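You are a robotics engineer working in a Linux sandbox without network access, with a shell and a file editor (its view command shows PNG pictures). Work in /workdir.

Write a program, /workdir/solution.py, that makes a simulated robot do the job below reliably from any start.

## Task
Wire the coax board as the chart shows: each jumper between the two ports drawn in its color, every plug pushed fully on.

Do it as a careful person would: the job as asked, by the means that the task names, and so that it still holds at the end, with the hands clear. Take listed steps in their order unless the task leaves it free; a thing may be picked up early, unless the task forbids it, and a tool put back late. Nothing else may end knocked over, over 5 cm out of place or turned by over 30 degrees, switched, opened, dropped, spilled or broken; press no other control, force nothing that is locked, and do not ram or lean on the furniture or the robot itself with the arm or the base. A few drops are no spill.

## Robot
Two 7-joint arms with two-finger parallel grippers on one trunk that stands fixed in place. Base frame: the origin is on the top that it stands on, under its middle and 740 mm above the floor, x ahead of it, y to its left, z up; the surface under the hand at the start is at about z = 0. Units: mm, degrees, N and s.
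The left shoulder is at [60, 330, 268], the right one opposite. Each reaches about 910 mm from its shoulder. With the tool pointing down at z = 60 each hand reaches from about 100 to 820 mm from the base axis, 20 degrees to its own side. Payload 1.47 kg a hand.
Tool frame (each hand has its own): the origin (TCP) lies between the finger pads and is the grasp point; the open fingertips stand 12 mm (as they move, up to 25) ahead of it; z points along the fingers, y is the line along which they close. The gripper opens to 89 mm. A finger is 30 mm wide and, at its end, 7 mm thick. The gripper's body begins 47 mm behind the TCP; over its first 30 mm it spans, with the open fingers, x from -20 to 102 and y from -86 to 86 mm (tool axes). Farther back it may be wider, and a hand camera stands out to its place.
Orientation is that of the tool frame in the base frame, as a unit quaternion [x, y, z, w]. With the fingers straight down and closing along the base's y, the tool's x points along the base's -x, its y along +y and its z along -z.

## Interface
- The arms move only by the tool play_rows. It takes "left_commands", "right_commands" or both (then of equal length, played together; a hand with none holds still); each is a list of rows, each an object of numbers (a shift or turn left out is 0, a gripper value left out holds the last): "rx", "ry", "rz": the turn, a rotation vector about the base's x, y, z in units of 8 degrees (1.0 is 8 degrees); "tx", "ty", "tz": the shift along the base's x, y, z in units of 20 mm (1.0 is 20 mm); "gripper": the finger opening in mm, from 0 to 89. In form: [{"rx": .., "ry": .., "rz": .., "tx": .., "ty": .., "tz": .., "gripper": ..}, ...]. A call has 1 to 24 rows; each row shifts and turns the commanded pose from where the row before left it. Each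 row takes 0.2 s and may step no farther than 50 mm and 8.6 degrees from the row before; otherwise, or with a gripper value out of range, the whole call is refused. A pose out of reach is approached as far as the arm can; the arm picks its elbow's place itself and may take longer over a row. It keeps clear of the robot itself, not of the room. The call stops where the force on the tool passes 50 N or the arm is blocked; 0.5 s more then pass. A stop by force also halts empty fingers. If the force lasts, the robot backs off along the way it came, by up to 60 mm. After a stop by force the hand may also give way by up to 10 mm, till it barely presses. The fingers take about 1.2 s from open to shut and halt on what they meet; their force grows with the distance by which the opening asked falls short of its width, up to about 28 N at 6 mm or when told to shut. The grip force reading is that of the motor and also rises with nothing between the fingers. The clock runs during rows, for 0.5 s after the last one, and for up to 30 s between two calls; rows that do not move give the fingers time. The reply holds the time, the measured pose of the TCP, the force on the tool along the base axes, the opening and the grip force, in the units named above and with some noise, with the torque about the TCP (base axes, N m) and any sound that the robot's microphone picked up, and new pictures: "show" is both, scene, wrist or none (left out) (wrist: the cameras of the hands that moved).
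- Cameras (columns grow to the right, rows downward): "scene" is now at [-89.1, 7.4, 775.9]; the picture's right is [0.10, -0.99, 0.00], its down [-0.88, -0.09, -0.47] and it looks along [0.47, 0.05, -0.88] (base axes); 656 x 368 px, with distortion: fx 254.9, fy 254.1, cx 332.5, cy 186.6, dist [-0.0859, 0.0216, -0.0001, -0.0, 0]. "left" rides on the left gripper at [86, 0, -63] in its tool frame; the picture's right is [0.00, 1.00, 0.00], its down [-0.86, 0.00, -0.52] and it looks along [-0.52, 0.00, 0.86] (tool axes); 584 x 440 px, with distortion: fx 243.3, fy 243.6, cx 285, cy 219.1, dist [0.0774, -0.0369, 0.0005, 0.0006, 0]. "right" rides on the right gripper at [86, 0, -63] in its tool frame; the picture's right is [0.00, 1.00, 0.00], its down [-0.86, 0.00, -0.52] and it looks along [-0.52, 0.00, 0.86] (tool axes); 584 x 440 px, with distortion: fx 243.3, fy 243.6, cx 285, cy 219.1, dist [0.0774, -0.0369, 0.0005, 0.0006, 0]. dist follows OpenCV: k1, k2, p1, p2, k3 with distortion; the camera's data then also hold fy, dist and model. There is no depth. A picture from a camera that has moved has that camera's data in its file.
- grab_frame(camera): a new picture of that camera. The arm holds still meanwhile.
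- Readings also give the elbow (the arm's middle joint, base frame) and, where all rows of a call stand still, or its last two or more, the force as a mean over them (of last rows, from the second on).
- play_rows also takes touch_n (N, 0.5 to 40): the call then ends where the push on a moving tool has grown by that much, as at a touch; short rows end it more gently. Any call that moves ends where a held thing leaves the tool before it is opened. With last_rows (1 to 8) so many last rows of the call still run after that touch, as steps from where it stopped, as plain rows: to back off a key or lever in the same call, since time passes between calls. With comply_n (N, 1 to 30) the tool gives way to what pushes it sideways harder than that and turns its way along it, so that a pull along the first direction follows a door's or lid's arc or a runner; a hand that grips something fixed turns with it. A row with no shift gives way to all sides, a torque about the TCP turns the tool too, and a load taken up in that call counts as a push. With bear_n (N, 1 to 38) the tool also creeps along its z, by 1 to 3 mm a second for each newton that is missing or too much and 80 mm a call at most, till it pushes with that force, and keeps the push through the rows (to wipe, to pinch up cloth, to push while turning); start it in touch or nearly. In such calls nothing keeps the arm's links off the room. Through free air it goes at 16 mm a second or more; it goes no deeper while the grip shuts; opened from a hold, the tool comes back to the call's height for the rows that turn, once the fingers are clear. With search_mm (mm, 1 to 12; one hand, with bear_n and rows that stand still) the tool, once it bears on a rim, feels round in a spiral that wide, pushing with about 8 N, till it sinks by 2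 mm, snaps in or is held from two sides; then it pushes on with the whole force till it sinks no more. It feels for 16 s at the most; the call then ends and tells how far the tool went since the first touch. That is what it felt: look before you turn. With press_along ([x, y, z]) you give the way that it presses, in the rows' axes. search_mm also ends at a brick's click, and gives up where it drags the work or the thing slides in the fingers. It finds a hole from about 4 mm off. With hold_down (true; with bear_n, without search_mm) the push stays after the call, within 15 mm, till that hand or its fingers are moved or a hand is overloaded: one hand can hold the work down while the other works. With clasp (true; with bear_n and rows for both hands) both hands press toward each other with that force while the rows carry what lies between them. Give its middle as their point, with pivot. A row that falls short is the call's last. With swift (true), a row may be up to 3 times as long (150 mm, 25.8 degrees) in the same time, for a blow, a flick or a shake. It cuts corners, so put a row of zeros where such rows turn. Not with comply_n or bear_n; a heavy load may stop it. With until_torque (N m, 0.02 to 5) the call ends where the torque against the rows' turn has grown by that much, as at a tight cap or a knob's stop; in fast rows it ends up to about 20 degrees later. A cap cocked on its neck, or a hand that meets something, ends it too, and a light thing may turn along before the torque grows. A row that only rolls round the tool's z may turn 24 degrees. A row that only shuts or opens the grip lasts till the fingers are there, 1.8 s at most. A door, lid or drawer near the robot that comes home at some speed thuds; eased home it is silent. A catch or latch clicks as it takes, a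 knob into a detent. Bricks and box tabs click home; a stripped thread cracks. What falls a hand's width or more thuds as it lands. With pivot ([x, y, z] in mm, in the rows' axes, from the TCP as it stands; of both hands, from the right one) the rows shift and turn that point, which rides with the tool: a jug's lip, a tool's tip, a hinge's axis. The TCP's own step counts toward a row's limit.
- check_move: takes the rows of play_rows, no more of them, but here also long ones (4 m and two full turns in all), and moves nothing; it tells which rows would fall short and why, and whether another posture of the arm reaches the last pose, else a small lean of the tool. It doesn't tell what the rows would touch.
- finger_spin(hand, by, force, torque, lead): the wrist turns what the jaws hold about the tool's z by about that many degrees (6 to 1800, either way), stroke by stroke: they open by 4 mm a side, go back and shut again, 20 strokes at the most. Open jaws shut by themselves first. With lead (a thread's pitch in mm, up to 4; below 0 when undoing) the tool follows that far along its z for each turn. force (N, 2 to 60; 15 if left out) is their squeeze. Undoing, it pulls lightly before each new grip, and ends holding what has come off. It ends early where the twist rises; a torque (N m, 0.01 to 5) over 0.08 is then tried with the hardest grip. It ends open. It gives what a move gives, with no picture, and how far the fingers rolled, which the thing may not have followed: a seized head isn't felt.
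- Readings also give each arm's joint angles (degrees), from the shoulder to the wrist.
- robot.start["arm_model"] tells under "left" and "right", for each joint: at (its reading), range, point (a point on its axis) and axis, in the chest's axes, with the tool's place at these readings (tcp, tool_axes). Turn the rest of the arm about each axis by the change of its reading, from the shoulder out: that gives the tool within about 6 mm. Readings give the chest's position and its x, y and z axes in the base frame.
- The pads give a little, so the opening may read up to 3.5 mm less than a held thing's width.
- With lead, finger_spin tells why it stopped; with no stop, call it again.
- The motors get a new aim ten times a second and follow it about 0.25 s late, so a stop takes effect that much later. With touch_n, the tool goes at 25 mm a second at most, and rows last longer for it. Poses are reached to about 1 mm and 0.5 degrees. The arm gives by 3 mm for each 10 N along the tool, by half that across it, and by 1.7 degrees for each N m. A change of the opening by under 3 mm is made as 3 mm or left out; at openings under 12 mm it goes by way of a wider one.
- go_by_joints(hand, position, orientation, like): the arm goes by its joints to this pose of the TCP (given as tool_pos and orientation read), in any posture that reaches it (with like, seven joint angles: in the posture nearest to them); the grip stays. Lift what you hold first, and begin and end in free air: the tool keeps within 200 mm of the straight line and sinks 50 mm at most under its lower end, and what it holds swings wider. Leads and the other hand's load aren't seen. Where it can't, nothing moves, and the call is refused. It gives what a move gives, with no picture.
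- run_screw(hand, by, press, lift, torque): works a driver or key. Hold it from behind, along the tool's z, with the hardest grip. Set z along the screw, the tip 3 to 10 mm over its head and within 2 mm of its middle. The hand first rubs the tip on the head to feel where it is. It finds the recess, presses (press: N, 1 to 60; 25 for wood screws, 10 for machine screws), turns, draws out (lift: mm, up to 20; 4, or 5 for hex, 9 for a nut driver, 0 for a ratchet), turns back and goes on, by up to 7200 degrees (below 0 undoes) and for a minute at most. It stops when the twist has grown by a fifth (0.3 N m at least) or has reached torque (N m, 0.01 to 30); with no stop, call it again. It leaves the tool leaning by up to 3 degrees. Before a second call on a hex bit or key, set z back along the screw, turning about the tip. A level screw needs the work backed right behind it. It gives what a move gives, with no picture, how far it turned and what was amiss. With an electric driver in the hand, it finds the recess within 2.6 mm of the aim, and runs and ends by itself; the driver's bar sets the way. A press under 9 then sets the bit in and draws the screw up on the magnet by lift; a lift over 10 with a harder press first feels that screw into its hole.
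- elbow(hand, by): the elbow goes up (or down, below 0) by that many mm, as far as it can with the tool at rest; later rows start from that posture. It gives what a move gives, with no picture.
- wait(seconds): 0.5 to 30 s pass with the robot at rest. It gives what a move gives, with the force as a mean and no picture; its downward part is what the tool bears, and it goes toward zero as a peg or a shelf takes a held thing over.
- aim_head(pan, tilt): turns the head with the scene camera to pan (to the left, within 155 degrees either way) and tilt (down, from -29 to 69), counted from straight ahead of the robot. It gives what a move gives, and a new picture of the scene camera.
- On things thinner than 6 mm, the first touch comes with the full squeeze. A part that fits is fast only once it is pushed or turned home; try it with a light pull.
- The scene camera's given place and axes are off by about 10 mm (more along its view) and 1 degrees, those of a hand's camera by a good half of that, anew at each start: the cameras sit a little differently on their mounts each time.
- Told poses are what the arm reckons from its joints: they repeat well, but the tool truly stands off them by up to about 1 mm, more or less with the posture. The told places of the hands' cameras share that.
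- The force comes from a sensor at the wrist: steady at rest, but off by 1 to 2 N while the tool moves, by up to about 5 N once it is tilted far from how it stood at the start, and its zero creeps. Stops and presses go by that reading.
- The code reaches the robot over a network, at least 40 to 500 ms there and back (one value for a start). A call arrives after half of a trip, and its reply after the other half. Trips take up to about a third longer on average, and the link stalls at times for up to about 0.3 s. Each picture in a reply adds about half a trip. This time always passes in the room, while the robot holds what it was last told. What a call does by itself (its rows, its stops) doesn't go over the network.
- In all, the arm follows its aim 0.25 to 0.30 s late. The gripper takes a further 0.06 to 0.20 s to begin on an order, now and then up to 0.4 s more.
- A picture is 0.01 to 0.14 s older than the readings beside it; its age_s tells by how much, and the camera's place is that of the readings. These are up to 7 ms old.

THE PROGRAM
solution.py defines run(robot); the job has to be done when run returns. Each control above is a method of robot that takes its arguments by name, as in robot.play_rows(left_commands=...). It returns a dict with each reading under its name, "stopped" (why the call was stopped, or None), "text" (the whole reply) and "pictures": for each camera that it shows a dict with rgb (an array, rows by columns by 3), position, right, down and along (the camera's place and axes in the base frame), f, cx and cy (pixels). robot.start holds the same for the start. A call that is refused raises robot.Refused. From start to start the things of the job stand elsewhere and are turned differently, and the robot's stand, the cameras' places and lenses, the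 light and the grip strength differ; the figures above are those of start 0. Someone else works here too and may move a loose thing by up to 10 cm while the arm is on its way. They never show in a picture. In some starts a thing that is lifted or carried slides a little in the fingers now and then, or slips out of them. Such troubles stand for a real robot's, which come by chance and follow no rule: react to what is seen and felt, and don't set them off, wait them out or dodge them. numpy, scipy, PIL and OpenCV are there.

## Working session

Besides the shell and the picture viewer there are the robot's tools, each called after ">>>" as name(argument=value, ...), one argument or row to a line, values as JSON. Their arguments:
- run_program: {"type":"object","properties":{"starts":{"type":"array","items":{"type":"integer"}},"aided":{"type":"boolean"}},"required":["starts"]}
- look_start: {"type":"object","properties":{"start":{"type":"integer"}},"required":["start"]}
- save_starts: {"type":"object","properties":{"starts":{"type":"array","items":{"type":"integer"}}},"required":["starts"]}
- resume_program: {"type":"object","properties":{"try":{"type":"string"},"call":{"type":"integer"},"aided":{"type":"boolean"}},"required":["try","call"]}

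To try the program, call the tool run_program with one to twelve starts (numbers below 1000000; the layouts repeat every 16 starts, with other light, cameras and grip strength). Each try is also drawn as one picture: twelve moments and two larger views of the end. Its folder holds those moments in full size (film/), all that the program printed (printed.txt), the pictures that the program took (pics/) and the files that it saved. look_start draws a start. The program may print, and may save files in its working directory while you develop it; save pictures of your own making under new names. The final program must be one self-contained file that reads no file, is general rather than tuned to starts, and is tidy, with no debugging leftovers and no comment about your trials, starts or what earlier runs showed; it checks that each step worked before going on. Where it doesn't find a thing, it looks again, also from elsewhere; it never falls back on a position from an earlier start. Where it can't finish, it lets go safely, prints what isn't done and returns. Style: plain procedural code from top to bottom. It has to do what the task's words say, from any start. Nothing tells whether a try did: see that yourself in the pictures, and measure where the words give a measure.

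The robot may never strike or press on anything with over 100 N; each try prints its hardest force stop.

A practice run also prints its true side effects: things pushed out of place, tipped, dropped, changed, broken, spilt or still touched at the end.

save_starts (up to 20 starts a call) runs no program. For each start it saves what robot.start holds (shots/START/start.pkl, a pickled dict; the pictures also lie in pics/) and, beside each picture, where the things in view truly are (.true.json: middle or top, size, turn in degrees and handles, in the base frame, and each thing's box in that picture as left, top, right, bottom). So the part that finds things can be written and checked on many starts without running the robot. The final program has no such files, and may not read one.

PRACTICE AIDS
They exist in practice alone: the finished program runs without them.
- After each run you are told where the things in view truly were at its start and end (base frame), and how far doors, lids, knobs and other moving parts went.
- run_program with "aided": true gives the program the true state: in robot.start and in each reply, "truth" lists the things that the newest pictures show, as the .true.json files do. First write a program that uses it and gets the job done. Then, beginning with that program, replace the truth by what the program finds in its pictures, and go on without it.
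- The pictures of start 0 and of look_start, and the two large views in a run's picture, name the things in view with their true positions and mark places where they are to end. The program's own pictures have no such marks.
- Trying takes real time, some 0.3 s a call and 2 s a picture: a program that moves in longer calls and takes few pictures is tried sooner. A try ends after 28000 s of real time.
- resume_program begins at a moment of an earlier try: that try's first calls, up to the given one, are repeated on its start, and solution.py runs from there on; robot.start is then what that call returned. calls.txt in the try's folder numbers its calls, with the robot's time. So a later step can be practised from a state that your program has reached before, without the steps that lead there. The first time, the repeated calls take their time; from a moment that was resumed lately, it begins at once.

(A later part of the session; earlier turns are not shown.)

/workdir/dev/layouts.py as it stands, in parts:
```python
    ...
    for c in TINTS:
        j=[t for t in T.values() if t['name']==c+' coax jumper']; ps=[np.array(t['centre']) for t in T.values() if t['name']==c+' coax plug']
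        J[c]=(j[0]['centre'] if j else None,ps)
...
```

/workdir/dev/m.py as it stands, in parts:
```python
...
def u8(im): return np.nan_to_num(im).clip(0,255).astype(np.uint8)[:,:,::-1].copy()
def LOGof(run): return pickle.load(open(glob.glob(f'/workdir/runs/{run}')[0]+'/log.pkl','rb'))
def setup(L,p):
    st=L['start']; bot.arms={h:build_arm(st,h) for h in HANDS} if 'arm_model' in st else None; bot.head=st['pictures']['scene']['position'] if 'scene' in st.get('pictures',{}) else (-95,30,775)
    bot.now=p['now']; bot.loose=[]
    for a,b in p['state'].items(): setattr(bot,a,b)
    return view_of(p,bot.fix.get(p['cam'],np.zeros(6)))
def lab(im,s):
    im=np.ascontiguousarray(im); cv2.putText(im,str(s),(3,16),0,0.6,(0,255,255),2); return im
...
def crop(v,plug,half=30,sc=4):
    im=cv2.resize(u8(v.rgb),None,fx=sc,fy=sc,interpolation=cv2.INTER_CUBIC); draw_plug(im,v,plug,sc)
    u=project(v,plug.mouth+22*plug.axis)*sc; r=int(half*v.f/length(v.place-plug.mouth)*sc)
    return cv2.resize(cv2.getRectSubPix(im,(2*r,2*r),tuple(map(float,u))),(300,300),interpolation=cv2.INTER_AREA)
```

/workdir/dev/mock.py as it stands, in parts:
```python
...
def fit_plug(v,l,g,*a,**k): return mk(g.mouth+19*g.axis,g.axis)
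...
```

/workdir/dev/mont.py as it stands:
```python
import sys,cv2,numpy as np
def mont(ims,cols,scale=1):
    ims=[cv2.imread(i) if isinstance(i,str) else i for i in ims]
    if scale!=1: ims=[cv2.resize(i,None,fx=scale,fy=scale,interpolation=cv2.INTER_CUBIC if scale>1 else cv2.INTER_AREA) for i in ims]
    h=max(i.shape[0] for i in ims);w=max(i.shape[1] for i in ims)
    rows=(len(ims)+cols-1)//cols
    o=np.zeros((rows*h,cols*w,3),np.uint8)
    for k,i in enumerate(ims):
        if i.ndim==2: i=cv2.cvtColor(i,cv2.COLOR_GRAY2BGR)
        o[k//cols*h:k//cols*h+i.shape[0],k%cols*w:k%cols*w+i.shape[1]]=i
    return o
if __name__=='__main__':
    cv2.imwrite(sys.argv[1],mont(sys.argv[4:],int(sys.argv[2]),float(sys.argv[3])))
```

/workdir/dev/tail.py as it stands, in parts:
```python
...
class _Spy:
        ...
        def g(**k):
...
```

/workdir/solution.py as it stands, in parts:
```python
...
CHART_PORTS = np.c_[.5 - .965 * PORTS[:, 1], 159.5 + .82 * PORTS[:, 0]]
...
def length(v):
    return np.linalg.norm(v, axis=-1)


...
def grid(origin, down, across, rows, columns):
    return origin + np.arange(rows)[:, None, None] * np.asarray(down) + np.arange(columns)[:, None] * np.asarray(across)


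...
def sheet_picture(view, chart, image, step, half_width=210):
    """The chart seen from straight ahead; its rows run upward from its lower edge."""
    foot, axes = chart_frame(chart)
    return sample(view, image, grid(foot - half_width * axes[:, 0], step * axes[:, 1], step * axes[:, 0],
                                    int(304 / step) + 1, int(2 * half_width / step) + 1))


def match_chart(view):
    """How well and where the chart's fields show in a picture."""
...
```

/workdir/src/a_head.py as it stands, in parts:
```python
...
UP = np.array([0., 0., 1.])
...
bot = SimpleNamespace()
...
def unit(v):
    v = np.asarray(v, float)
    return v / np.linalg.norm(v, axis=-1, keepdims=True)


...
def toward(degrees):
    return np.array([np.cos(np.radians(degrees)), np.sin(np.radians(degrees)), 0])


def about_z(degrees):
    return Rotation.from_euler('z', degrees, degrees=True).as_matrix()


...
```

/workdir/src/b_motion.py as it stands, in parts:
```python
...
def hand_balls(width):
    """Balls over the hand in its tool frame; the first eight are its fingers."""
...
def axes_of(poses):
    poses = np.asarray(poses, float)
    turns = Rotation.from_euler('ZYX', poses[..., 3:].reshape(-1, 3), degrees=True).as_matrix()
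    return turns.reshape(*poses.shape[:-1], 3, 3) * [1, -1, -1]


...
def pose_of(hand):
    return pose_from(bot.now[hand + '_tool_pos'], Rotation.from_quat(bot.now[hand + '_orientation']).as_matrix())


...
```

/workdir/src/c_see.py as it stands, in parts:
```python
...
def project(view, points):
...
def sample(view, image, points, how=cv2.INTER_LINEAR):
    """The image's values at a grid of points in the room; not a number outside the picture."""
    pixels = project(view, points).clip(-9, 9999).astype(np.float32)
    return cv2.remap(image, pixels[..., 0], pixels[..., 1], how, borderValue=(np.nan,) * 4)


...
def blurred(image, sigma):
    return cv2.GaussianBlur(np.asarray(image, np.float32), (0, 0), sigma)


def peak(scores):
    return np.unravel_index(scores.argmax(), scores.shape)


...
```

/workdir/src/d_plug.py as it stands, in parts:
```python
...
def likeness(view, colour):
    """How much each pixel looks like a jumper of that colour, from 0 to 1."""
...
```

View /workdir/dev/a.png

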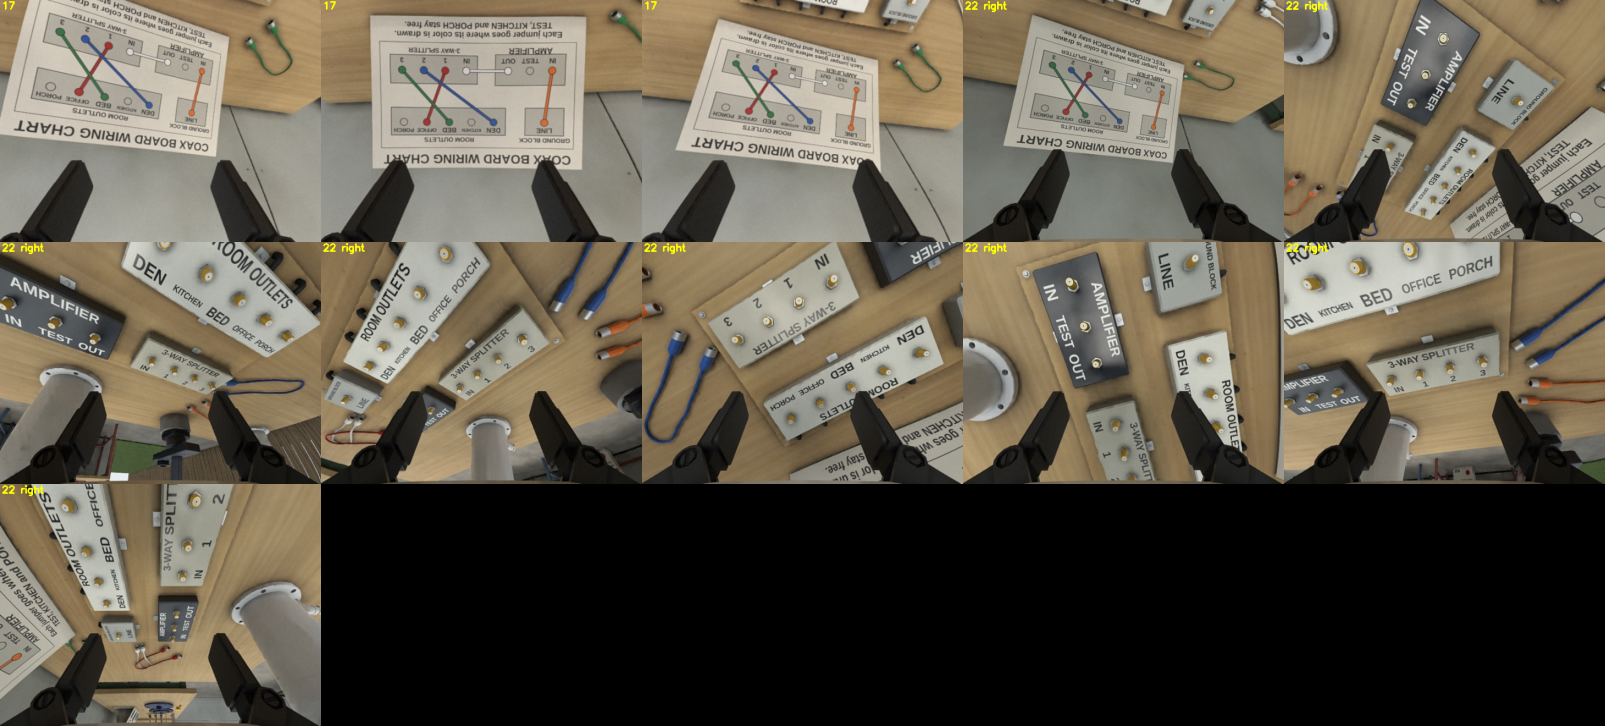

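```bash
cd /workdir/dev && ls -l --time-style=+%T ../runs/016_start*/{notes.txt,solution.py,film.png} | awk '{print $6,$7}'; cat > t11.py <<'E'
from m import *
L=LOGof('016_start17'); p=L['pics'][1]
v=setup(L,p); sc,ch=match_chart(v)
sheet = sheet_picture(v, ch, v.rgb.astype(np.float32), 1)
distance = length(grid(np.array([-15, -15]), (1, 0), (0, 1), 31, 31))
for port, (across, up) in enumerate(np.round(CHART_PORTS + [210, 0]).astype(int)):
    patch = sheet[up - 15:up + 16, across - 15:across + 16]
    ratio = (np.median(patch[distance < 4.5], 0) + 4) / (np.median(patch[(distance > 11) & (distance < 15)], 0) + 4)
    print(port,np.log(ratio[[0, 2]] / ratio[1]),round(float(ratio.mean()),3),end=';')
E
python3 t11.py; echo; cat > notes.sh <<'E'
grep -v -e elbow -e "play_rows stopped.*it sank" /workdir/runs/$1/notes.txt | sed 's/np.float[0-9]*//g;s/array//g;s/  */ /g;s/\(\.[0-9]\)[0-9][0-9][0-9]*/\1/g' | cut -c1-${2:-190}
E
sh notes.sh 016_start16 | grep -e push -e TROUBLE -e "hang " -e stopped -e ports -e cal | head -40
```

```text
00:00:00 ../runs/016_start16/film.png
23:07:15 ../runs/016_start16/notes.txt
22:46:07 ../runs/016_start16/solution.py
00:00:00 ../runs/016_start17/film.png
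22:46:32 ../runs/016_start17/notes.txt
22:46:07 ../runs/016_start17/solution.py
00:00:00 ../runs/016_start19/film.png
23:19:59 ../runs/016_start19/notes.txt
22:46:08 ../runs/016_start19/solution.py
00:00:00 ../runs/016_start22/film.png
22:47:15 ../runs/016_start22/notes.txt
22:46:07 ../runs/016_start22/solution.py
0 [-0.    0.01] 0.979;1 [-0.3  0.5] 0.593;2 [ 0.83 -0.02] 0.563;3 [-0.02  0.05] 1.281;4 [-0.02  0.05] 1.271;5 [-0. -0.] 1.005;6 [ 0.59 -0.59] 0.717;7 [ 0. -0.] 0.989;8 [ 0.33 -0.  ] 0.758;9 [-0.35 -0.28] 0.566;10 [0. 0.] 0.992;11 [-0.38  0.54] 0.629;12 [ 0.59 -0.58] 0.741;
[14 32s] cal [398.69 164.59 -44.87] [ 3.74 3.85 10.74] [-0.18 -0.12 -0.44]
[24 62s] cal [399.89 164.61 -45.27] [ 2.6 -2.35 -4.96] [-0.96 -0.62 0.2 ]
[52 138s] hang right [173.06 -17.84 96.59] [ 188. 65. 412.7 -100.23 -24.85 0.01] [(([154.8 , -21.11, 94.41]), ([ 0.05, -0.07, 1. ]), (0.98), (0.94))]
[67 174s] hang left [173.09 -18.39 97.71] [187.2 -95.3 387.6 -79.58 25.08 0.16] [(([199.39, -41.19, 115.05]), ([-0.13, 0.09, 0.99]), (1.0), (1.0))]
[72 182s] ports {'left': 6, 'right': 12} [467.41 324.89 74.02 65. 38.13 0. ] [543.94 213.15 73.6 -95. 38.1 0. ]
[78 200s] push left 6 25 [-0.92 0.71 -0.12 -0.46 0.27 0.19] 14.3 snap [0.0, 0.5, -5.8]
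[82 207s] push right 12 25 [-0.53 -3.65 0.6 0.13 0.65 -0.62] 13.6 snap [-1.2, -4.2, -9.3]
[116 289s] hang right [173.2 -18.16 97.21] [187.6 64.6 411.9 -99.87 -25.41 0.23] [(([187.63, -27.94, 92.84]), ([-0.08, -0.06, 1. ]), (0.69), (0.91))]
[132 327s] hang left [172.84 -18. 97.09] [186.4 -94.4 387.6 -79.89 24.91 0.24] [(([169.21, -23.67, 97.47]), ([-0.2 , -0.05, 0.98]), (0.84), (0.87))]
[137 336s] ports {'left': 4, 'right': 3} [401.74 262.18 74.74 80. 37.93 0. ] [342.17 189.9 74.39 -35. 37.79 0. ]
[143 353s] push left 4 25 [-0.66 0.92 0.26 -0.75 0.67 -0.57] 14.3 snap [-0.2, 0.8, -6.7]
[147 364s] push right 3 25 [0.32 0.7 3.31 0.02 0.73 0.25] 13.6 None [0.8, -0.5, -4.2]
[150 371s] push right 3 37 [ 0.82 0.7 -6.89 0.2 0.93 -0.64] 13.6 snap [1.6, -0.9, -14.6]
[181 439s] hang right [172.44 -18.79 97.3 ] [ 187.1 64.4 413.7 -100. -25.42 0.09] [(([157.18, -20.36, 88.47]), ([ 0.06, -0.08, 1. ]), (0.93), (0.96))]
[197 476s] hang left [172.37 -18.33 96.63] [185.9 -95.7 387.9 -79.79 24.94 -0.07] [(([200.6 , -43.65, 110.72]), ([-0.14, 0.08, 0.99]), (0.99), (0.99))]
[202 485s] ports {'left': 2, 'right': 8} [312.68 158.37 74.14 -40. 38.07 0. ] [ 364.13 39.53 74.76 -140. 37.96 0. ]
[207 519s] push left 2 25 [ 0.51 -1.18 -4.84 -2.15 -0.62 0.26] 13.6 None [0.7, -1.4, -0.7]
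[210 540s] push left 2 37 [-0.69 -0.38 -8.24 -2.91 4.4 -0.93] 13.6 None [-0.3, 2.8, -7.0]
[213 557s] push left 2 37 [-0.19 -1.08 -8.34 -0.19 2.14 -0.07] 13.6 None [2.8, -3.5, -5.1]
[216 577s] push left 2 37 [-3.19 2.42 -7.04 -1.58 1.83 -1.26] 13.6 None [-4.3, 3.1, -1.4]
[217 577s] TROUBLE red the plug does not go on splitter 1 ['run', 'wire', 'push_on']
[218 580s] TROUBLE red the place is out of reach ['run', 'regroup', 'plan', 'best_option']
[218 580s] TROUBLE red the place is out of reach ['run', 'regroup', 'plan', 'best_option']
[218 580s] TROUBLE red the place is out of reach ['run', 'regroup', 'plan', 'best_option']
[218 580s] TROUBLE red the place is out of reach ['run', 'regroup', 'plan', 'best_option']
[218 580s] TROUBLE red the place is out of reach ['run', 'regroup', 'plan', 'best_option']
```

```bash
cd /workdir/dev && cat > vt.py <<'E'
from m import *
# vt.py RUN c0 c1 cols scale [tags]
L=LOGof(sys.argv[1]); a,b=int(sys.argv[2]),int(sys.argv[3]); tags=sys.argv[6].split(',') if len(sys.argv)>6 else ['']
P=[(k,p) for k,p in enumerate(L['pics']) if a<=p['call']<=b and any(p['tag'].startswith(t) for t in tags)]
cv2.imwrite('/workdir/dev/a.png',mont([lab(u8(p['rgb']),f"{k} c{p['call']} {p['cam'][0]} {p['tag']}") for k,p in P],int(sys.argv[4]),float(sys.argv[5]))); print(len(P))
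for k,p in P:
    if p['tag'].startswith(('pushed','over')): print(k,[(t['name'][0],t['centre'],t.get('tilt')) for t in p['truth'] or [] if 'plug' in t['name'] and t['centre'][2]>20 and length(np.array(t['centre'])-p['now'][p['cam']+'_tool_pos'])<45])
E
python3 vt.py 016_start16 130 218 4 .7 held,over,pushed
```

```text
13
38 [('w', [400.0, 254.0, 88.0], 1)]
39 [('w', [400.0, 255.0, 59.0], 0)]
40 [('w', [338.0, 193.0, 88.0], 1)]
41 [('w', [338.0, 194.0, 63.0], 0)]
42 [('w', [338.0, 194.0, 59.0], 0)]
57 [('r', [296.0, 173.0, 89.0], 1)]
58 [('r', [297.0, 172.0, 56.0], 1)]
59 [('w', [338.0, 194.0, 59.0], 0), ('r', [295.0, 174.0, 56.0], 1)]
60 [('r', [295.0, 172.0, 56.0], 1)]
61 [('w', [338.0, 194.0, 59.0], 0), ('r', [293.0, 175.0, 58.0], 2)]
```

View /workdir/dev/a.png

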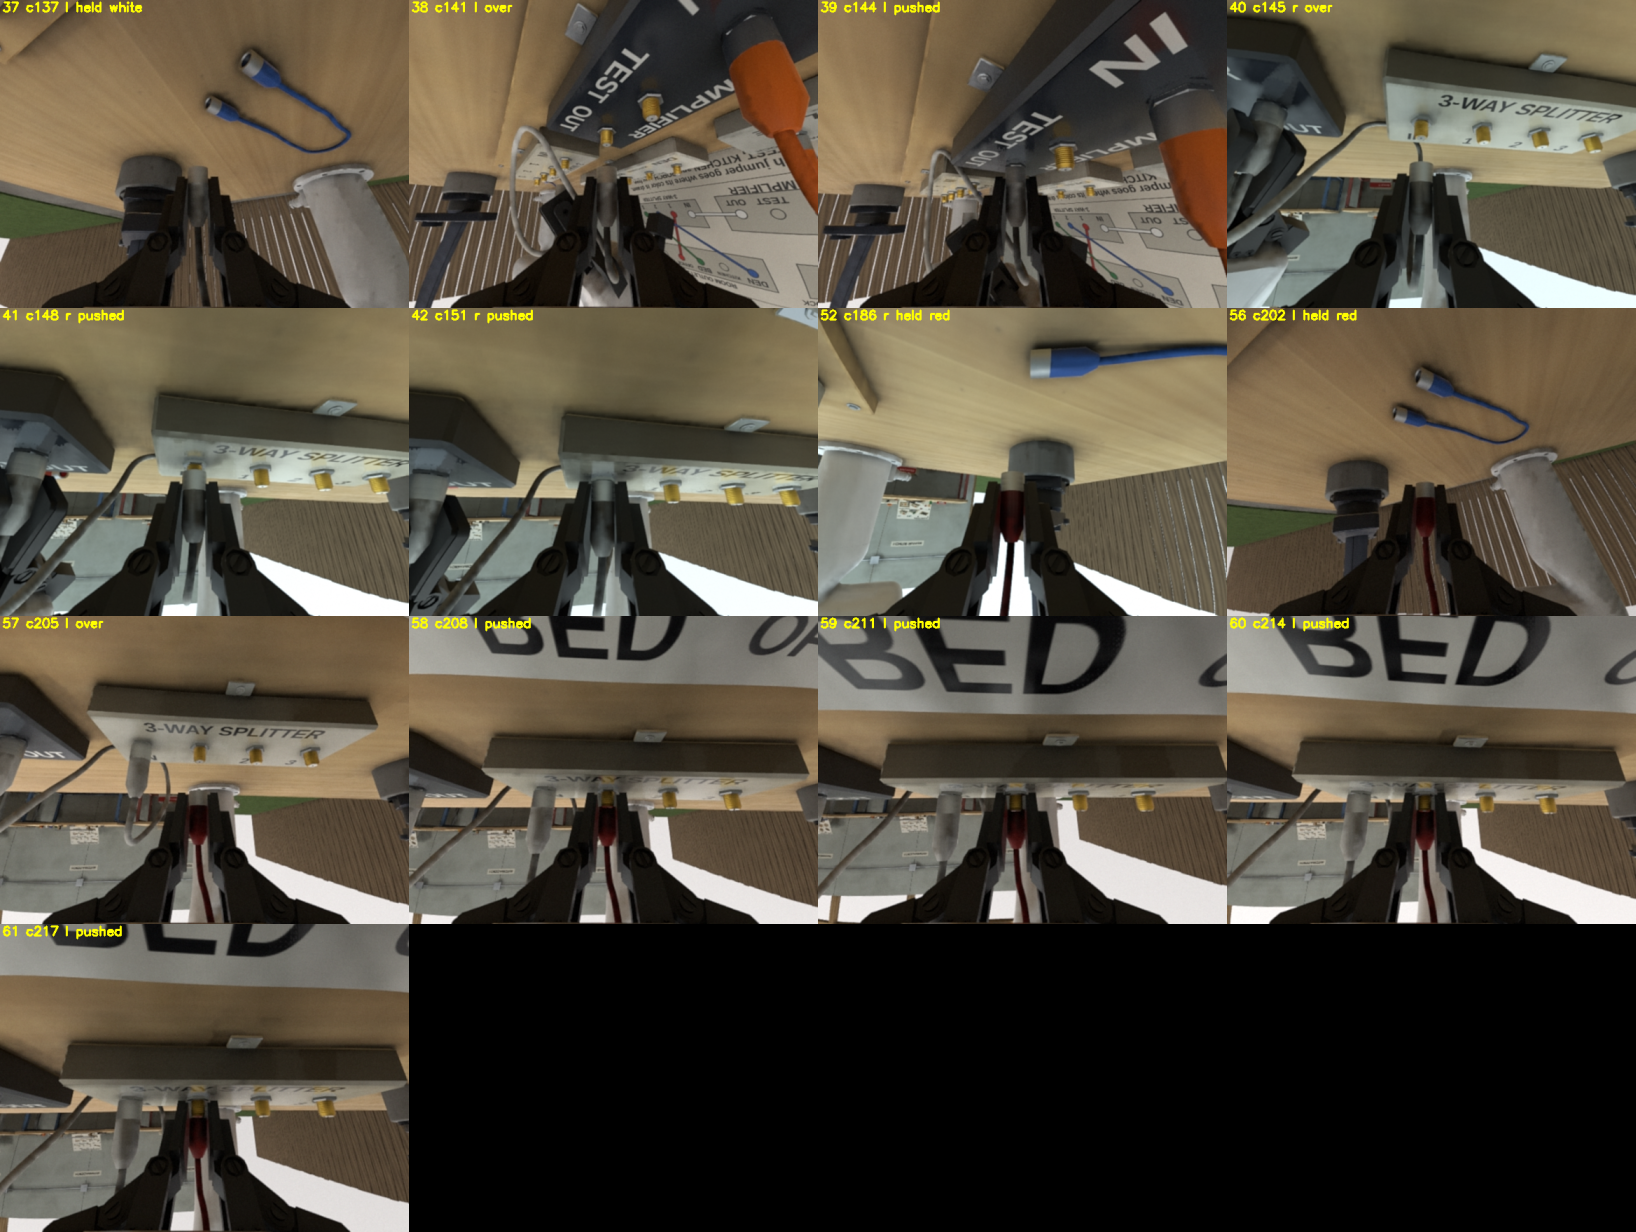

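```bash
cd /workdir/dev && cat > held.py <<'E'
from m import *
np.set_printoptions(precision=1,suppress=True)
for r in sys.argv[1:]:
  L=LOGof(r); P=L['pics']
  for k,p in enumerate(P):
    if not p['tag'].startswith('held'): continue
    c=p['tag'].split()[1]; h=p['cam']; setup(L,p); ps=pose_of(h); H=bot.held[h]; est=ps[:3]+axes_of(ps)@(H.mouth+19*H.axis)
    def tr(q):
        t=[t for t in q['truth'] or [] if t['name']==c+' coax plug' and length(t['centre']-est)<40]
        return ((t[0]['centre']-est)@about_z(ps[3]),t[0]['tilt']) if t else None
    print(r[-7:],k,c,h[0],[(q['tag'][:5],round(q['now']['time_s']),tr(q)) for q in P[k-3:k+1]].__repr__().replace('array','').replace('  ',' '),round(np.degrees(np.arccos((axes_of(ps)@H.axis)[2]))))
E
python3 held.py 016_start16 016_start19; sh notes.sh 016_start19 | grep -e push -e TROUBLE -e "hang " -e stopped -e pick -e close | head -24
```

```text
start16 14 orange r [('hang1', 135, (([-0.3, 0.5, 0.3]), 5)), ('hang2', 138, (([0.4, 1.8, 1.3]), 6)), ('hang3', 141, (([0.4, 1.8, 1.3]), 6)), ('held ', 146, (([-2.2, -0.1, 0.3]), 5))] 5
start16 18 orange l [('hang1', 170, (([-0.1, -0.1, 0. ]), 9)), ('hang2', 174, (([-0.1, -0.1, 0. ]), 9)), ('hang3', 177, (([-0.1, -0.1, 0. ]), 9)), ('held ', 182, (([-0.1, -0.1, 0. ]), 9))] 9
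start16 33 white r [('hang1', 286, (([0.3, 1.3, 1. ]), 6)), ('hang2', 289, (([0.3, 1.3, 1. ]), 6)), ('hang3', 293, (([0.3, 1.3, 1. ]), 6)), ('held ', 297, (([0.4, 0.3, 1. ]), 6))] 6
start16 37 white l [('hang1', 324, (([-0.3, -0.9, -0.6]), 12)), ('hang2', 327, (([-0.3, -0.9, -0.6]), 12)), ('hang3', 332, (([-0.3, -0.9, -0.6]), 12)), ('held ', 336, (([ 0. , 0. , -0.6]), 12))] 12
start16 52 red r [('hang1', 435, (([-2. , 0.6, 0.2]), 6)), ('hang2', 439, (([1.2, 0.5, 1.2]), 6)), ('hang3', 442, (([1.2, 0.5, 1.2]), 6)), ('held ', 446, (([-0.7, -0. , 1.2]), 5))] 5
start16 56 red l [('hang1', 473, (([-0.6, -0.1, 0.3]), 10)), ('hang2', 476, (([-0.6, -0.1, 0.3]), 10)), ('hang3', 481, (([-0.6, -0.1, 0.3]), 10)), ('held ', 485, (([-15.5, -1.4,  0.3]), 9))] 10
start19 14 orange l [('hang1', 147, (([1. , 0.6, 0.7]), 6)), ('hang2', 150, (([1. , 0.6, 0.7]), 6)), ('hang3', 153, (([1. , 0.6, 0.7]), 6)), ('held ', 158, (([ 0.1, -0.5, 0.7]), 6))] 6
start19 18 orange r [('hang1', 192, (([-0.6, 1.3, 0. ]), 15)), ('hang2', 196, (([-0.6, 1.3, 0. ]), 15)), ('hang3', 199, (([-0.6, 1.3, 0. ]), 15)), ('held ', 204, (([-0.8, 0.4, 1. ]), 15))] 14
start19 33 white r [('hang1', 342, (([-0.1, 0.6, 0.5]), 5)), ('hang2', 346, (([-0.1, 0.6, 0.5]), 5)), ('hang3', 350, (([-0.1, 0.6, 0.5]), 5)), ('held ', 355, (([-0.1, 0.6, 0.5]), 5))] 6
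start19 37 white l [('hang1', 370, (([-0.6, -0.7, 0.7]), 8)), ('hang2', 374, (([-0.6, -0.7, 0.7]), 8)), ('hang3', 378, (([-0.6, -0.7, 0.7]), 8)), ('held ', 383, (([-0.6, -0.7, 0.7]), 8))] 8
start19 52 red r [('hang1', 502, (([0.1, 0.1, 1.1]), 6)), ('hang2', 506, (([0.1, 0.1, 1.1]), 6)), ('hang3', 508, (([0.1, 0.1, 1.1]), 6)), ('held ', 514, (([0.1, 0.1, 1.1]), 6))] 6
[33 99s] close orange [(([236.57, -46.49, 7.51]), ([ 0.08, -1. , 0.02]), (1.0), (1.0)), (([189.75, -53.81, 7.23]), ([ 0.14, -0.99, -0.01]), (1.0), (0.99))]
[38 109s] picked 0.2 14.8 28.0
[49 150s] hang left [ 306.79 -110.76 71.32] [ 321.8 -194.7 387.4 100.25 -25.08 -0.12] [(([ 289.09, -108.71, 68.24]), ([0.09, 0.07, 0.99]), (0.94), (0.99))]
[66 196s] hang right [ 307.27 -110.52 69.32] [260. -54.4 365.3 130.05 8.06 -0.08] [(([ 315.47, -107.76, 68.97]), ([0.22, 0.1 , 0.97]), (0.92), (0.94))]
[80 243s] push left 6 25 [-0.36 -0.43 -0.13 0.1 1.04 0.13] 14.4 snap [0.7, 0.6, -7.6]
[84 250s] push right 12 25 [ 0.82 0.17 -1.03 0.36 0.05 -0.23] 14.0 snap [0.0, -0.4, -8.4]
[107 306s] close white [(([367.7 , 568.65, 7.49]), ([-0.52, 0.85, 0.03]), (0.92), (0.91)), (([326.42, 544.11, 7.27]), ([-0.51, 0.86, 0.03]), (0.79), (0.85))]
[112 315s] picked 2.3 14.4 27.9
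[121 346s] hang right [ 307.77 -110.73 69.94] [322.4 -26.7 386.6 80.21 25. 0.07] [(([ 313.72, -118.51, 68.32]), ([-0.07, -0.06, 1. ]), (0.79), (0.96))]
[134 374s] hang left [ 307.61 -111.55 70.01] [ 320.7 -187.9 361.2 -80.2 24.92 0.01] [(([ 309.23, -117.27, 70.29]), ([-0.13, 0.01, 0.99]), (0.81), (0.98))]
[145 403s] push left 4 25 [ 0.64 0.81 -0.34 0.22 1.1 0.66] 14.0 snap [1.0, 0.6, -7.1]
[149 414s] push right 3 25 [ 1.03 -0.23 3.28 0.36 1.1 0.48] 14.4 None [0.7, -1.1, -4.1]
[152 420s] push right 3 37 [ 0.63 0.67 -0.82 -0.02 -0.64 -0.57] 14.4 snap [0.9, -0.5, -8.2]
[171 462s] close red [(([173.32, 524.58, 7.33]), ([ 0.43, 0.9 , -0.01]), (0.9), (0.96)), (([130.6 , 545.76, 7.38]), ([0.42, 0.91, 0.01]), (0.92), (0.94))]
[176 472s] picked -0.3 14.8 28.1
[185 506s] hang right [ 306.89 -110.48 70.34] [ 322.8 -20.8 372.6 -100.02 -25.19 -0.17] [(([ 328.58, -108.49, 63.86]), ([-0.09, -0.06, 0.99]), (0.98), (1.0))]
[200 547s] hang left [ 307.2 -111.34 70.67] [ 320.4 -188.4 361.3 -80.33 25.19 -0.25] [(([ 309.12, -116.67, 74.92]), ([-0.4 , 0.24, 0.89]), (0.98), (0.99))]
[206 558s] hang left [ 309.12 -116.67 99.92] [ 320.6 -188.3 385.7 -80.33 25.19 -0.25] [(([ 307.85, -121.51, 97.5 ]), ([-0.4 , 0.24, 0.88]), (0.96), (1.0))]
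[212 569s] hang left [ 307.85 -121.51 122.5 ] [ 320.4 -188.4 410.6 -80.33 25.19 -0.25] [(([ 307.53, -123.18, 122.02]), ([-0.39, 0.25, 0.89]), (0.92), (1.0))]
[218 580s] hang left [ 307.53 -123.18 147.02] [ 320.7 -188.3 435.6 -80.33 25.19 -0.25] [(([ 307.24, -124.44, 146.57]), ([-0.39, 0.25, 0.89]), (0.93), (0.97))]
[225 592s] hang left [ 307.24 -124.44 171.57] [ 320.4 -188.3 460.9 -80.33 25.19 -0.25] [(([ 307.2 , -125.17, 171.33]), ([-0.39, 0.24, 0.89]), (0.92), (1.0))]
[231 603s] hang left [ 307.2 -125.17 196.33] [ 320.6 -187.6 485.4 -80.33 25.19 -0.25] [(([ 307.41, -125.65, 195.53]), ([-0.39, 0.24, 0.89]), (0.95), (0.99))]
[237 614s] hang left [ 307.41 -125.65 220.53] [ 320.7 -188.3 510.1 -80.33 25.19 -0.25] [(([ 307.44, -126.07, 219.86]), ([-0.4 , 0.24, 0.89]), (0.93), (1.0))]
[238 616s] TROUBLE red the hanging plug could not be taken ['run', 'wire', 'take_hanging']
```

```bash
cd /workdir/dev && python3 - <<'E'
from m import *
ims=[]
L=LOGof('016_start16'); P=L['pics']
for k in (53,54,55,56): ims.append(lab(u8(P[k]['rgb']),k))
setup(L,P[56]); print(pose_of('left'),pose_of('right'))
for c,n,a,r in L['replies'][146:153]: print(c,n,a,np.array(r['right_tool_pos']),r['right_contact_force'],r['time_s'])
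L=LOGof('016_start19'); P=L['pics']
for k in (53,54): ims.append(lab(u8(P[k]['rgb']),k))
ims+= [cv2.resize(cv2.imread(f),(584,440)) for f in (sorted(glob.glob('../runs/016_start19/film/*'))[5],sorted(glob.glob('../runs/016_start16/film/*'))[9])]
cv2.imwrite('a.png',mont(ims,4,.7))
E
```

```text
[205.1  -39.8  126.3   14.59  32.07  -9.4 ] [185.9  -95.7  387.9  -79.89  24.92  -0.09]
147 play_rows {'bear_n': 25, 'search_mm': 5, 'press_along': [0, 0, -1]} [342.5 190.6  77.7] [-0.6, -0.6, 0.5] 363.5Traceback (most recent call last):
  File "<stdin>", line 6, in <module>
KeyError: 'right_tool_pos'
```

View /workdir/dev/a.png

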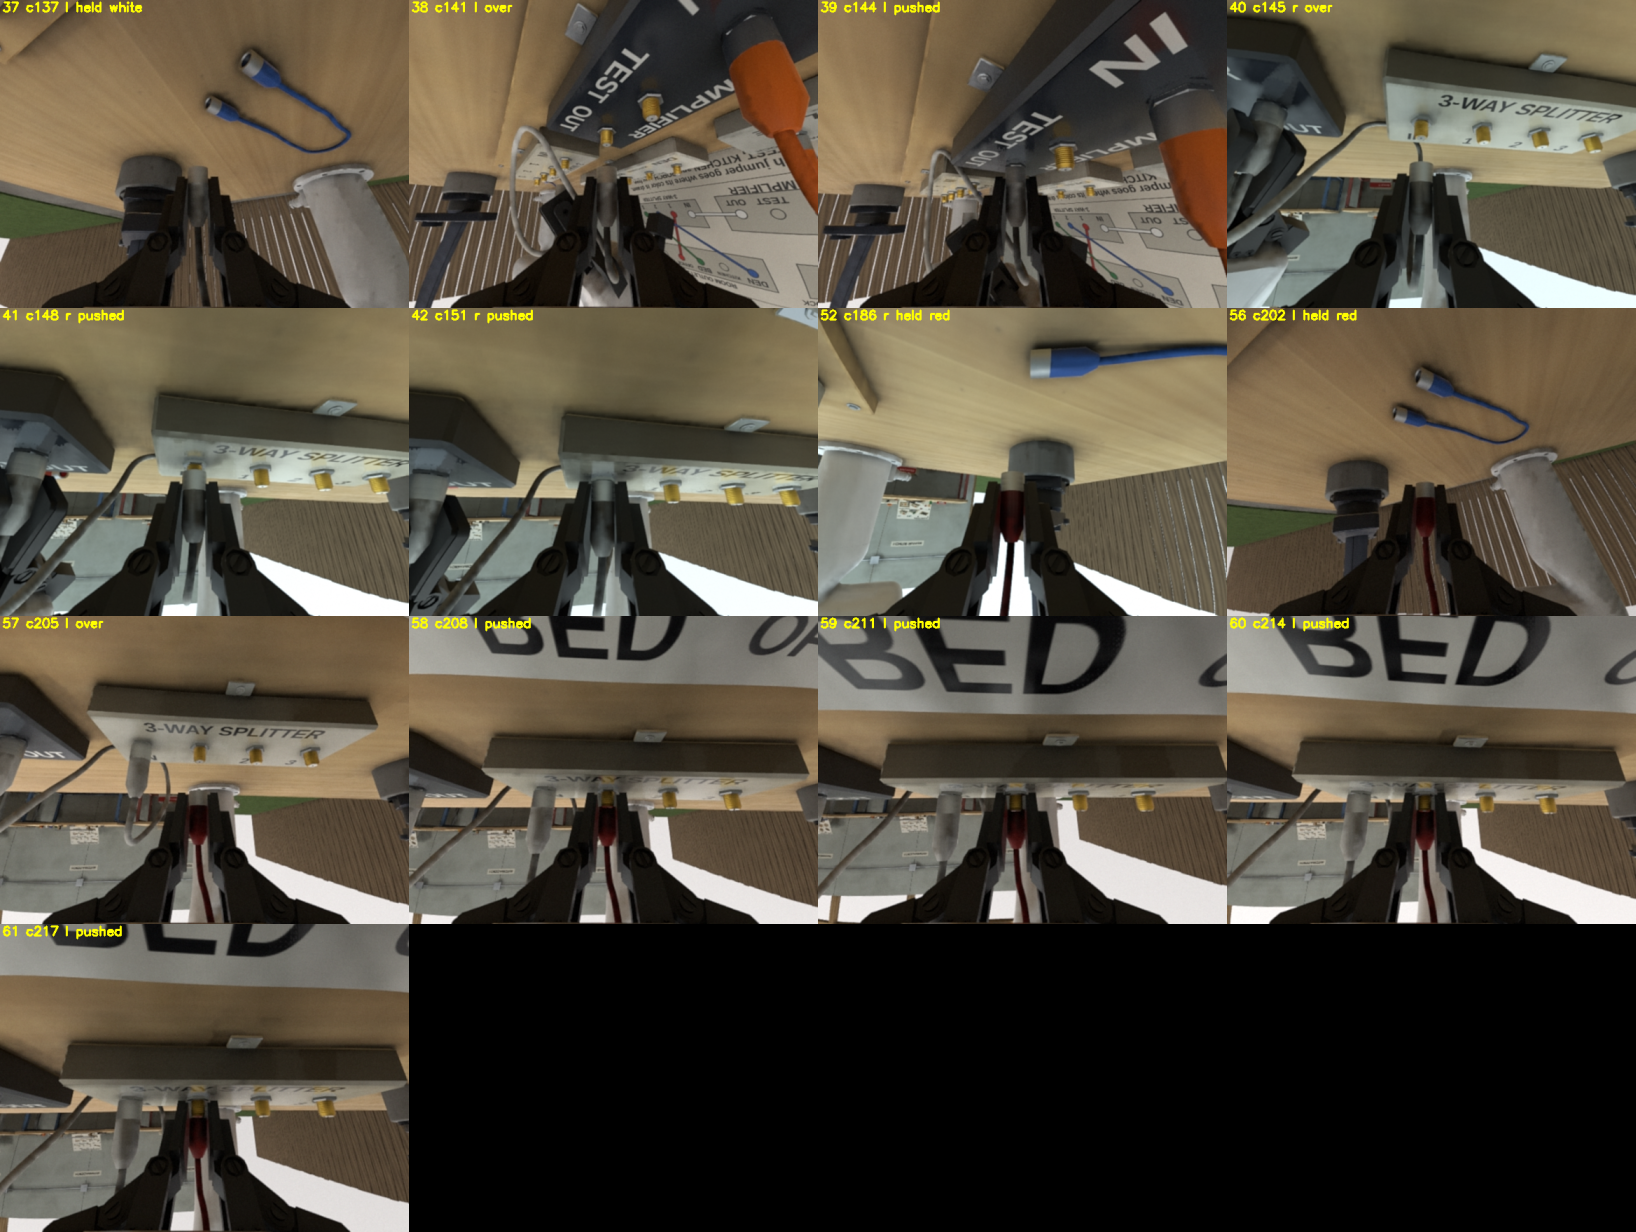

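```bash
cd /workdir/dev && rm a.png; python3 - <<'E'
from m import *
ims=[]
L=LOGof('016_start16'); P=L['pics']
for k in (53,54,55): ims.append(lab(u8(P[k]['rgb']),k))
for c,n,a,r in L['replies'][146:153]:
    if 'right_tool_pos' in r: print(c,n,np.array(r['right_tool_pos']),r['right_contact_force'],r['time_s'])
L=LOGof('016_start19'); P=L['pics']
for k in (53,54): ims.append(lab(u8(P[k]['rgb']),k))
ims+= [cv2.resize(cv2.imread(f),(584,440)) for f in (sorted(glob.glob('../runs/016_start19/film/*'))[6],)]
cv2.imwrite('a.png',mont(ims,3,.7))
E
```

```text
147 play_rows [342.5 190.6  77.7] [-0.6, -0.6, 0.5] 363.5
149 play_rows [341.2 190.6  87.9] [-0.8, -0.6, 0.2] 365.0
150 play_rows [343.  190.6  67.5] [-0.8, -0.3, 0.3] 371.2
152 play_rows [343.  190.6  67.5] [-0.7, -0.5, 0.0] 372.5
153 play_rows [343.  190.6  67.5] [-0.4, -0.3, -0.2] 375.3
```

View /workdir/dev/a.png

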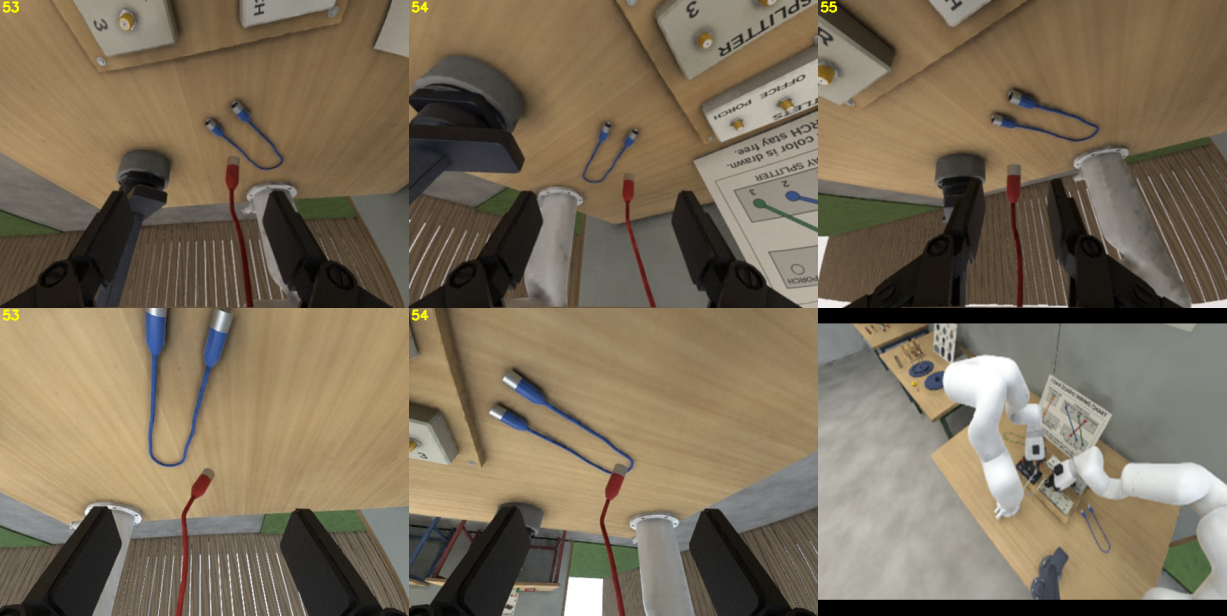

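```bash
cd /workdir && cat >> src/d_plug.py <<'E'
def cable_above(views, likes, plug):
    """Points along the cable that rises from a hanging plug; beyond the pictures it is taken to straighten."""
    points, way = [plug.mouth + 42 * plug.axis], plug.axis
    for _ in range(14):
        ahead = points[-1] + 12 * way
        area = grid(ahead - [8, 8, 0], (.5, 0, 0), (0, .5, 0), 33, 33)
        score = blurred(np.nan_to_num(np.prod([sample(view, like, area) for view, like in zip(views, likes)], 0)), 3)
        best = peak(score * (1 - length(area - ahead) / 25))
        way = unit(unit(area[best] - points[-1]) + .5 * way) if score[best] > .1 else unit(way + .25 * UP)
        points.append(area[best] if score[best] > .1 else ahead)
    return np.array(points)


E
cd dev; cat > t12.py <<'E'
from m import *
np.set_printoptions(precision=0,suppress=True)
ims=[]
for r in sys.argv[1:]:
  L=LOGof(r); P=L['pics']
  for k,p in enumerate(P):
    if not p['tag'].startswith('held'): continue
    c=p['tag'].split()[1]; h=p['cam']; V=[]
    for q in P[k-3:k-1]: v=setup(L,q); v.white=bot.white[h]; V.append(v)
    setup(L,p); ps=pose_of(h); H=bot.held[h]; A=axes_of(ps); plug=SimpleNamespace(mouth=ps[:3]+A@H.mouth,axis=A@H.axis)
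    pts=cable_above(V,[likeness(v,c) for v in V],plug); T=(pts-ps[:3])@A
    t=[t for t in p['truth'] if t['name']==c+' coax plug' and length(t['centre']-plug.mouth)<45][0]
    B=hand_balls(46)[8:]; g=length(T[:,None]-B[:,:3])-B[:,3]
    print(k,c,'pushed',round(((t['centre']-plug.mouth-19*plug.axis)@toward(ps[3]))),'gap',g.min().round(),B[g.min(0).argmin()],'x at z-50,-75,-100,-125',np.interp([50,75,100,125],-T[:,2],T[:,0]),'y',T[[4,8,12],1])
    im=u8(V[1].rgb)
    for u in project(V[1],pts): cv2.circle(im,tuple(u.astype(int).tolist()),2,(0,255,0),-1)
    ims.append(im[150:,150:430])
cv2.imwrite('a.png',mont(ims,6,.8))
E
python3 t12.py 016_start16 016_start19
```

```text
14 orange pushed -2 gap -4.0 [ -40.    0. -100.   28.] x at z-50,-75,-100,-125 [-42. -54. -67. -83.] y [-3. -3. -4.]
18 orange pushed 0 gap -2.0 [ -40.    0. -100.   28.] x at z-50,-75,-100,-125 [-39. -47. -59. -73.] y [11. 18. 25.]
33 white pushed 0 gap 7.0 [ -40.    0. -100.   28.] x at z-50,-75,-100,-125 [-50. -62. -77. -92.] y [ -5. -13. -21.]
37 white pushed 0 gap 6.0 [ -40.    0. -100.   28.] x at z-50,-75,-100,-125 [-35. -53. -71. -87.] y [ 7. 22. 32.]
52 red pushed -1 gap -5.0 [ -40.    0. -100.   28.] x at z-50,-75,-100,-125 [-42. -52. -64. -79.] y [-3. -4. -4.]
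56 red pushed -15 gap -15.0 [ -40.    0. -100.   28.] x at z-50,-75,-100,-125 [-34. -42. -50. -61.] y [8. 7. 9.]
14 orange pushed 0 gap 20.0 [ -40.    0. -100.   28.] x at z-50,-75,-100,-125 [ -56.  -88. -121. -135.] y [-2.  3.  9.]
18 orange pushed -1 gap 24.0 [  0. -36. -22.  17.] x at z-50,-75,-100,-125 [ -68. -104. -131. -135.] y [12. 25. 36.]
33 white pushed 0 gap 24.0 [  0. -36. -22.  17.] x at z-50,-75,-100,-125 [ -61.  -91. -116. -131.] y [-1.  7. 10.]
37 white pushed -1 gap 23.0 [ -40.    0. -100.   28.] x at z-50,-75,-100,-125 [ -56.  -87. -111. -128.] y [ 8. 12. 17.]
52 red pushed 0 gap 17.0 [ -40.    0. -100.   28.] x at z-50,-75,-100,-125 [ -55.  -78.  -99. -119.] y [0. 5. 8.]
```

```bash
cd /workdir/dev; cat > t13.py <<'E'
from m import *
np.set_printoptions(precision=1,suppress=True)
ims=[]
for r in sys.argv[1:]:
  L=LOGof(r); P=L['pics']; c=None
  for k,p in enumerate(P):
    if p['tag'].startswith('held'): c=p['tag'].split()[1]
    if not p['tag'].startswith(('held','over')): continue
    h=p['cam']; v=setup(L,p); v.white=bot.white[h]; ps=pose_of(h); H=bot.held[h]; A=axes_of(ps); plug=SimpleNamespace(mouth=ps[:3]+A@H.mouth,axis=A@H.axis)
    t=[t for t in p['truth'] if t['name']==c+' coax plug' and length(t['centre']-plug.mouth)<45]
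    if not t: continue
    F=np.c_[plug.axis,np.cross(A[:,1],plug.axis),A[:,1]]
    f=fit_plug([v],[likeness(v,c)],plug,holds=((A[:,1],0,1),(A[:,1],30,1)))
    print(k,p['tag'][:4],c[:3],'true',(t[0]['centre']-plug.mouth-19*plug.axis)@F,'fit',(f.middle-plug.mouth-19*plug.axis)@F,np.degrees(f.axis@F[:,1]).round(),round(f.fit,2),round(float(f.match),2))
    ims.append(cv2.resize(lab(crop(v,f,32),k),(200,200)))
cv2.imwrite('a.png',mont(ims,7,1))
E
python3 t13.py 016_start16 016_start19
```

```text
14 held ora true [0.1 2.2 0.2] fit [-0.7  9.4  0.2] -9.0 0.8 0.72
18 held ora true [-0.   0.1  0.1] fit [-0.3  4.7  0.4] -5.0 0.94 1.0
19 over ora true [-0.4  0.  -0. ] fit [-0.4  0.7  0.3] 3.0 0.9 0.89
21 over ora true [ 0.2  2.5 -0.8] fit [-2.1  3.7  0.3] 3.0 0.92 0.68
33 held whi true [ 0.9 -0.4 -0.4] fit [-13.6   7.1   0.1] 4.0 0.37 0.32
37 held whi true [-0.6  0.1 -0.1] fit [ 4.2 -4.1 -0. ] -19.0 0.35 -0.21
38 over whi true [0.6 0.9 0.3] fit [-0.5  3.   0. ] -54.0 0.43 0.38
40 over whi true [ 0.9 -1.2  0.2] fit [ 1.6 14.4 -0. ] -24.0 0.39 -0.27
52 held red true [1.1 0.8 0. ] fit [0.8 2.2 0.2] -10.0 0.86 0.62
56 held red true [ 1.8 15.4  0.1] fit [ 0.7  2.6 -0. ] 17.0 0.67 0.93
57 over red true [ 1.4 15.4 -0.1] fit [-0.2 25.2 -0.3] -19.0 0.9 0.76
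14 held ora true [ 0.7 -0.2  0.5] fit [ 0.1 -6.2  0.1] 11.0 0.9 0.98
18 held ora true [ 1.1  0.8 -0.3] fit [0.5 0.5 0.1] -7.0 0.78 0.92
19 over ora true [ 0.3 -0.6  0.2] fit [-0.2 -4.4  0.2] 7.0 0.78 0.77
21 over ora true [0.7 0.  0.3] fit [ 0.2 -0.4  0. ] 2.0 0.59 0.7
33 held whi true [ 0.5  0.1 -0.6] fit [-2.  -2.4  0. ] 6.0 0.16 -0.55
37 held whi true [0.7 0.6 0.8] fit [ 3.5 -3.   0.1] -45.0 0.29 0.04
38 over whi true [0.3 0.7 0.2] fit [-11.6   2.2   0.1] 3.0 0.45 0.14
40 over whi true [0.7 0.8 0.2] fit [-16.2  15.1   0.4] -56.0 0.57 -0.02
52 held red true [ 1.1 -0.1 -0.2] fit [0.8 1.  0.3] -11.0 1.0 0.8
```

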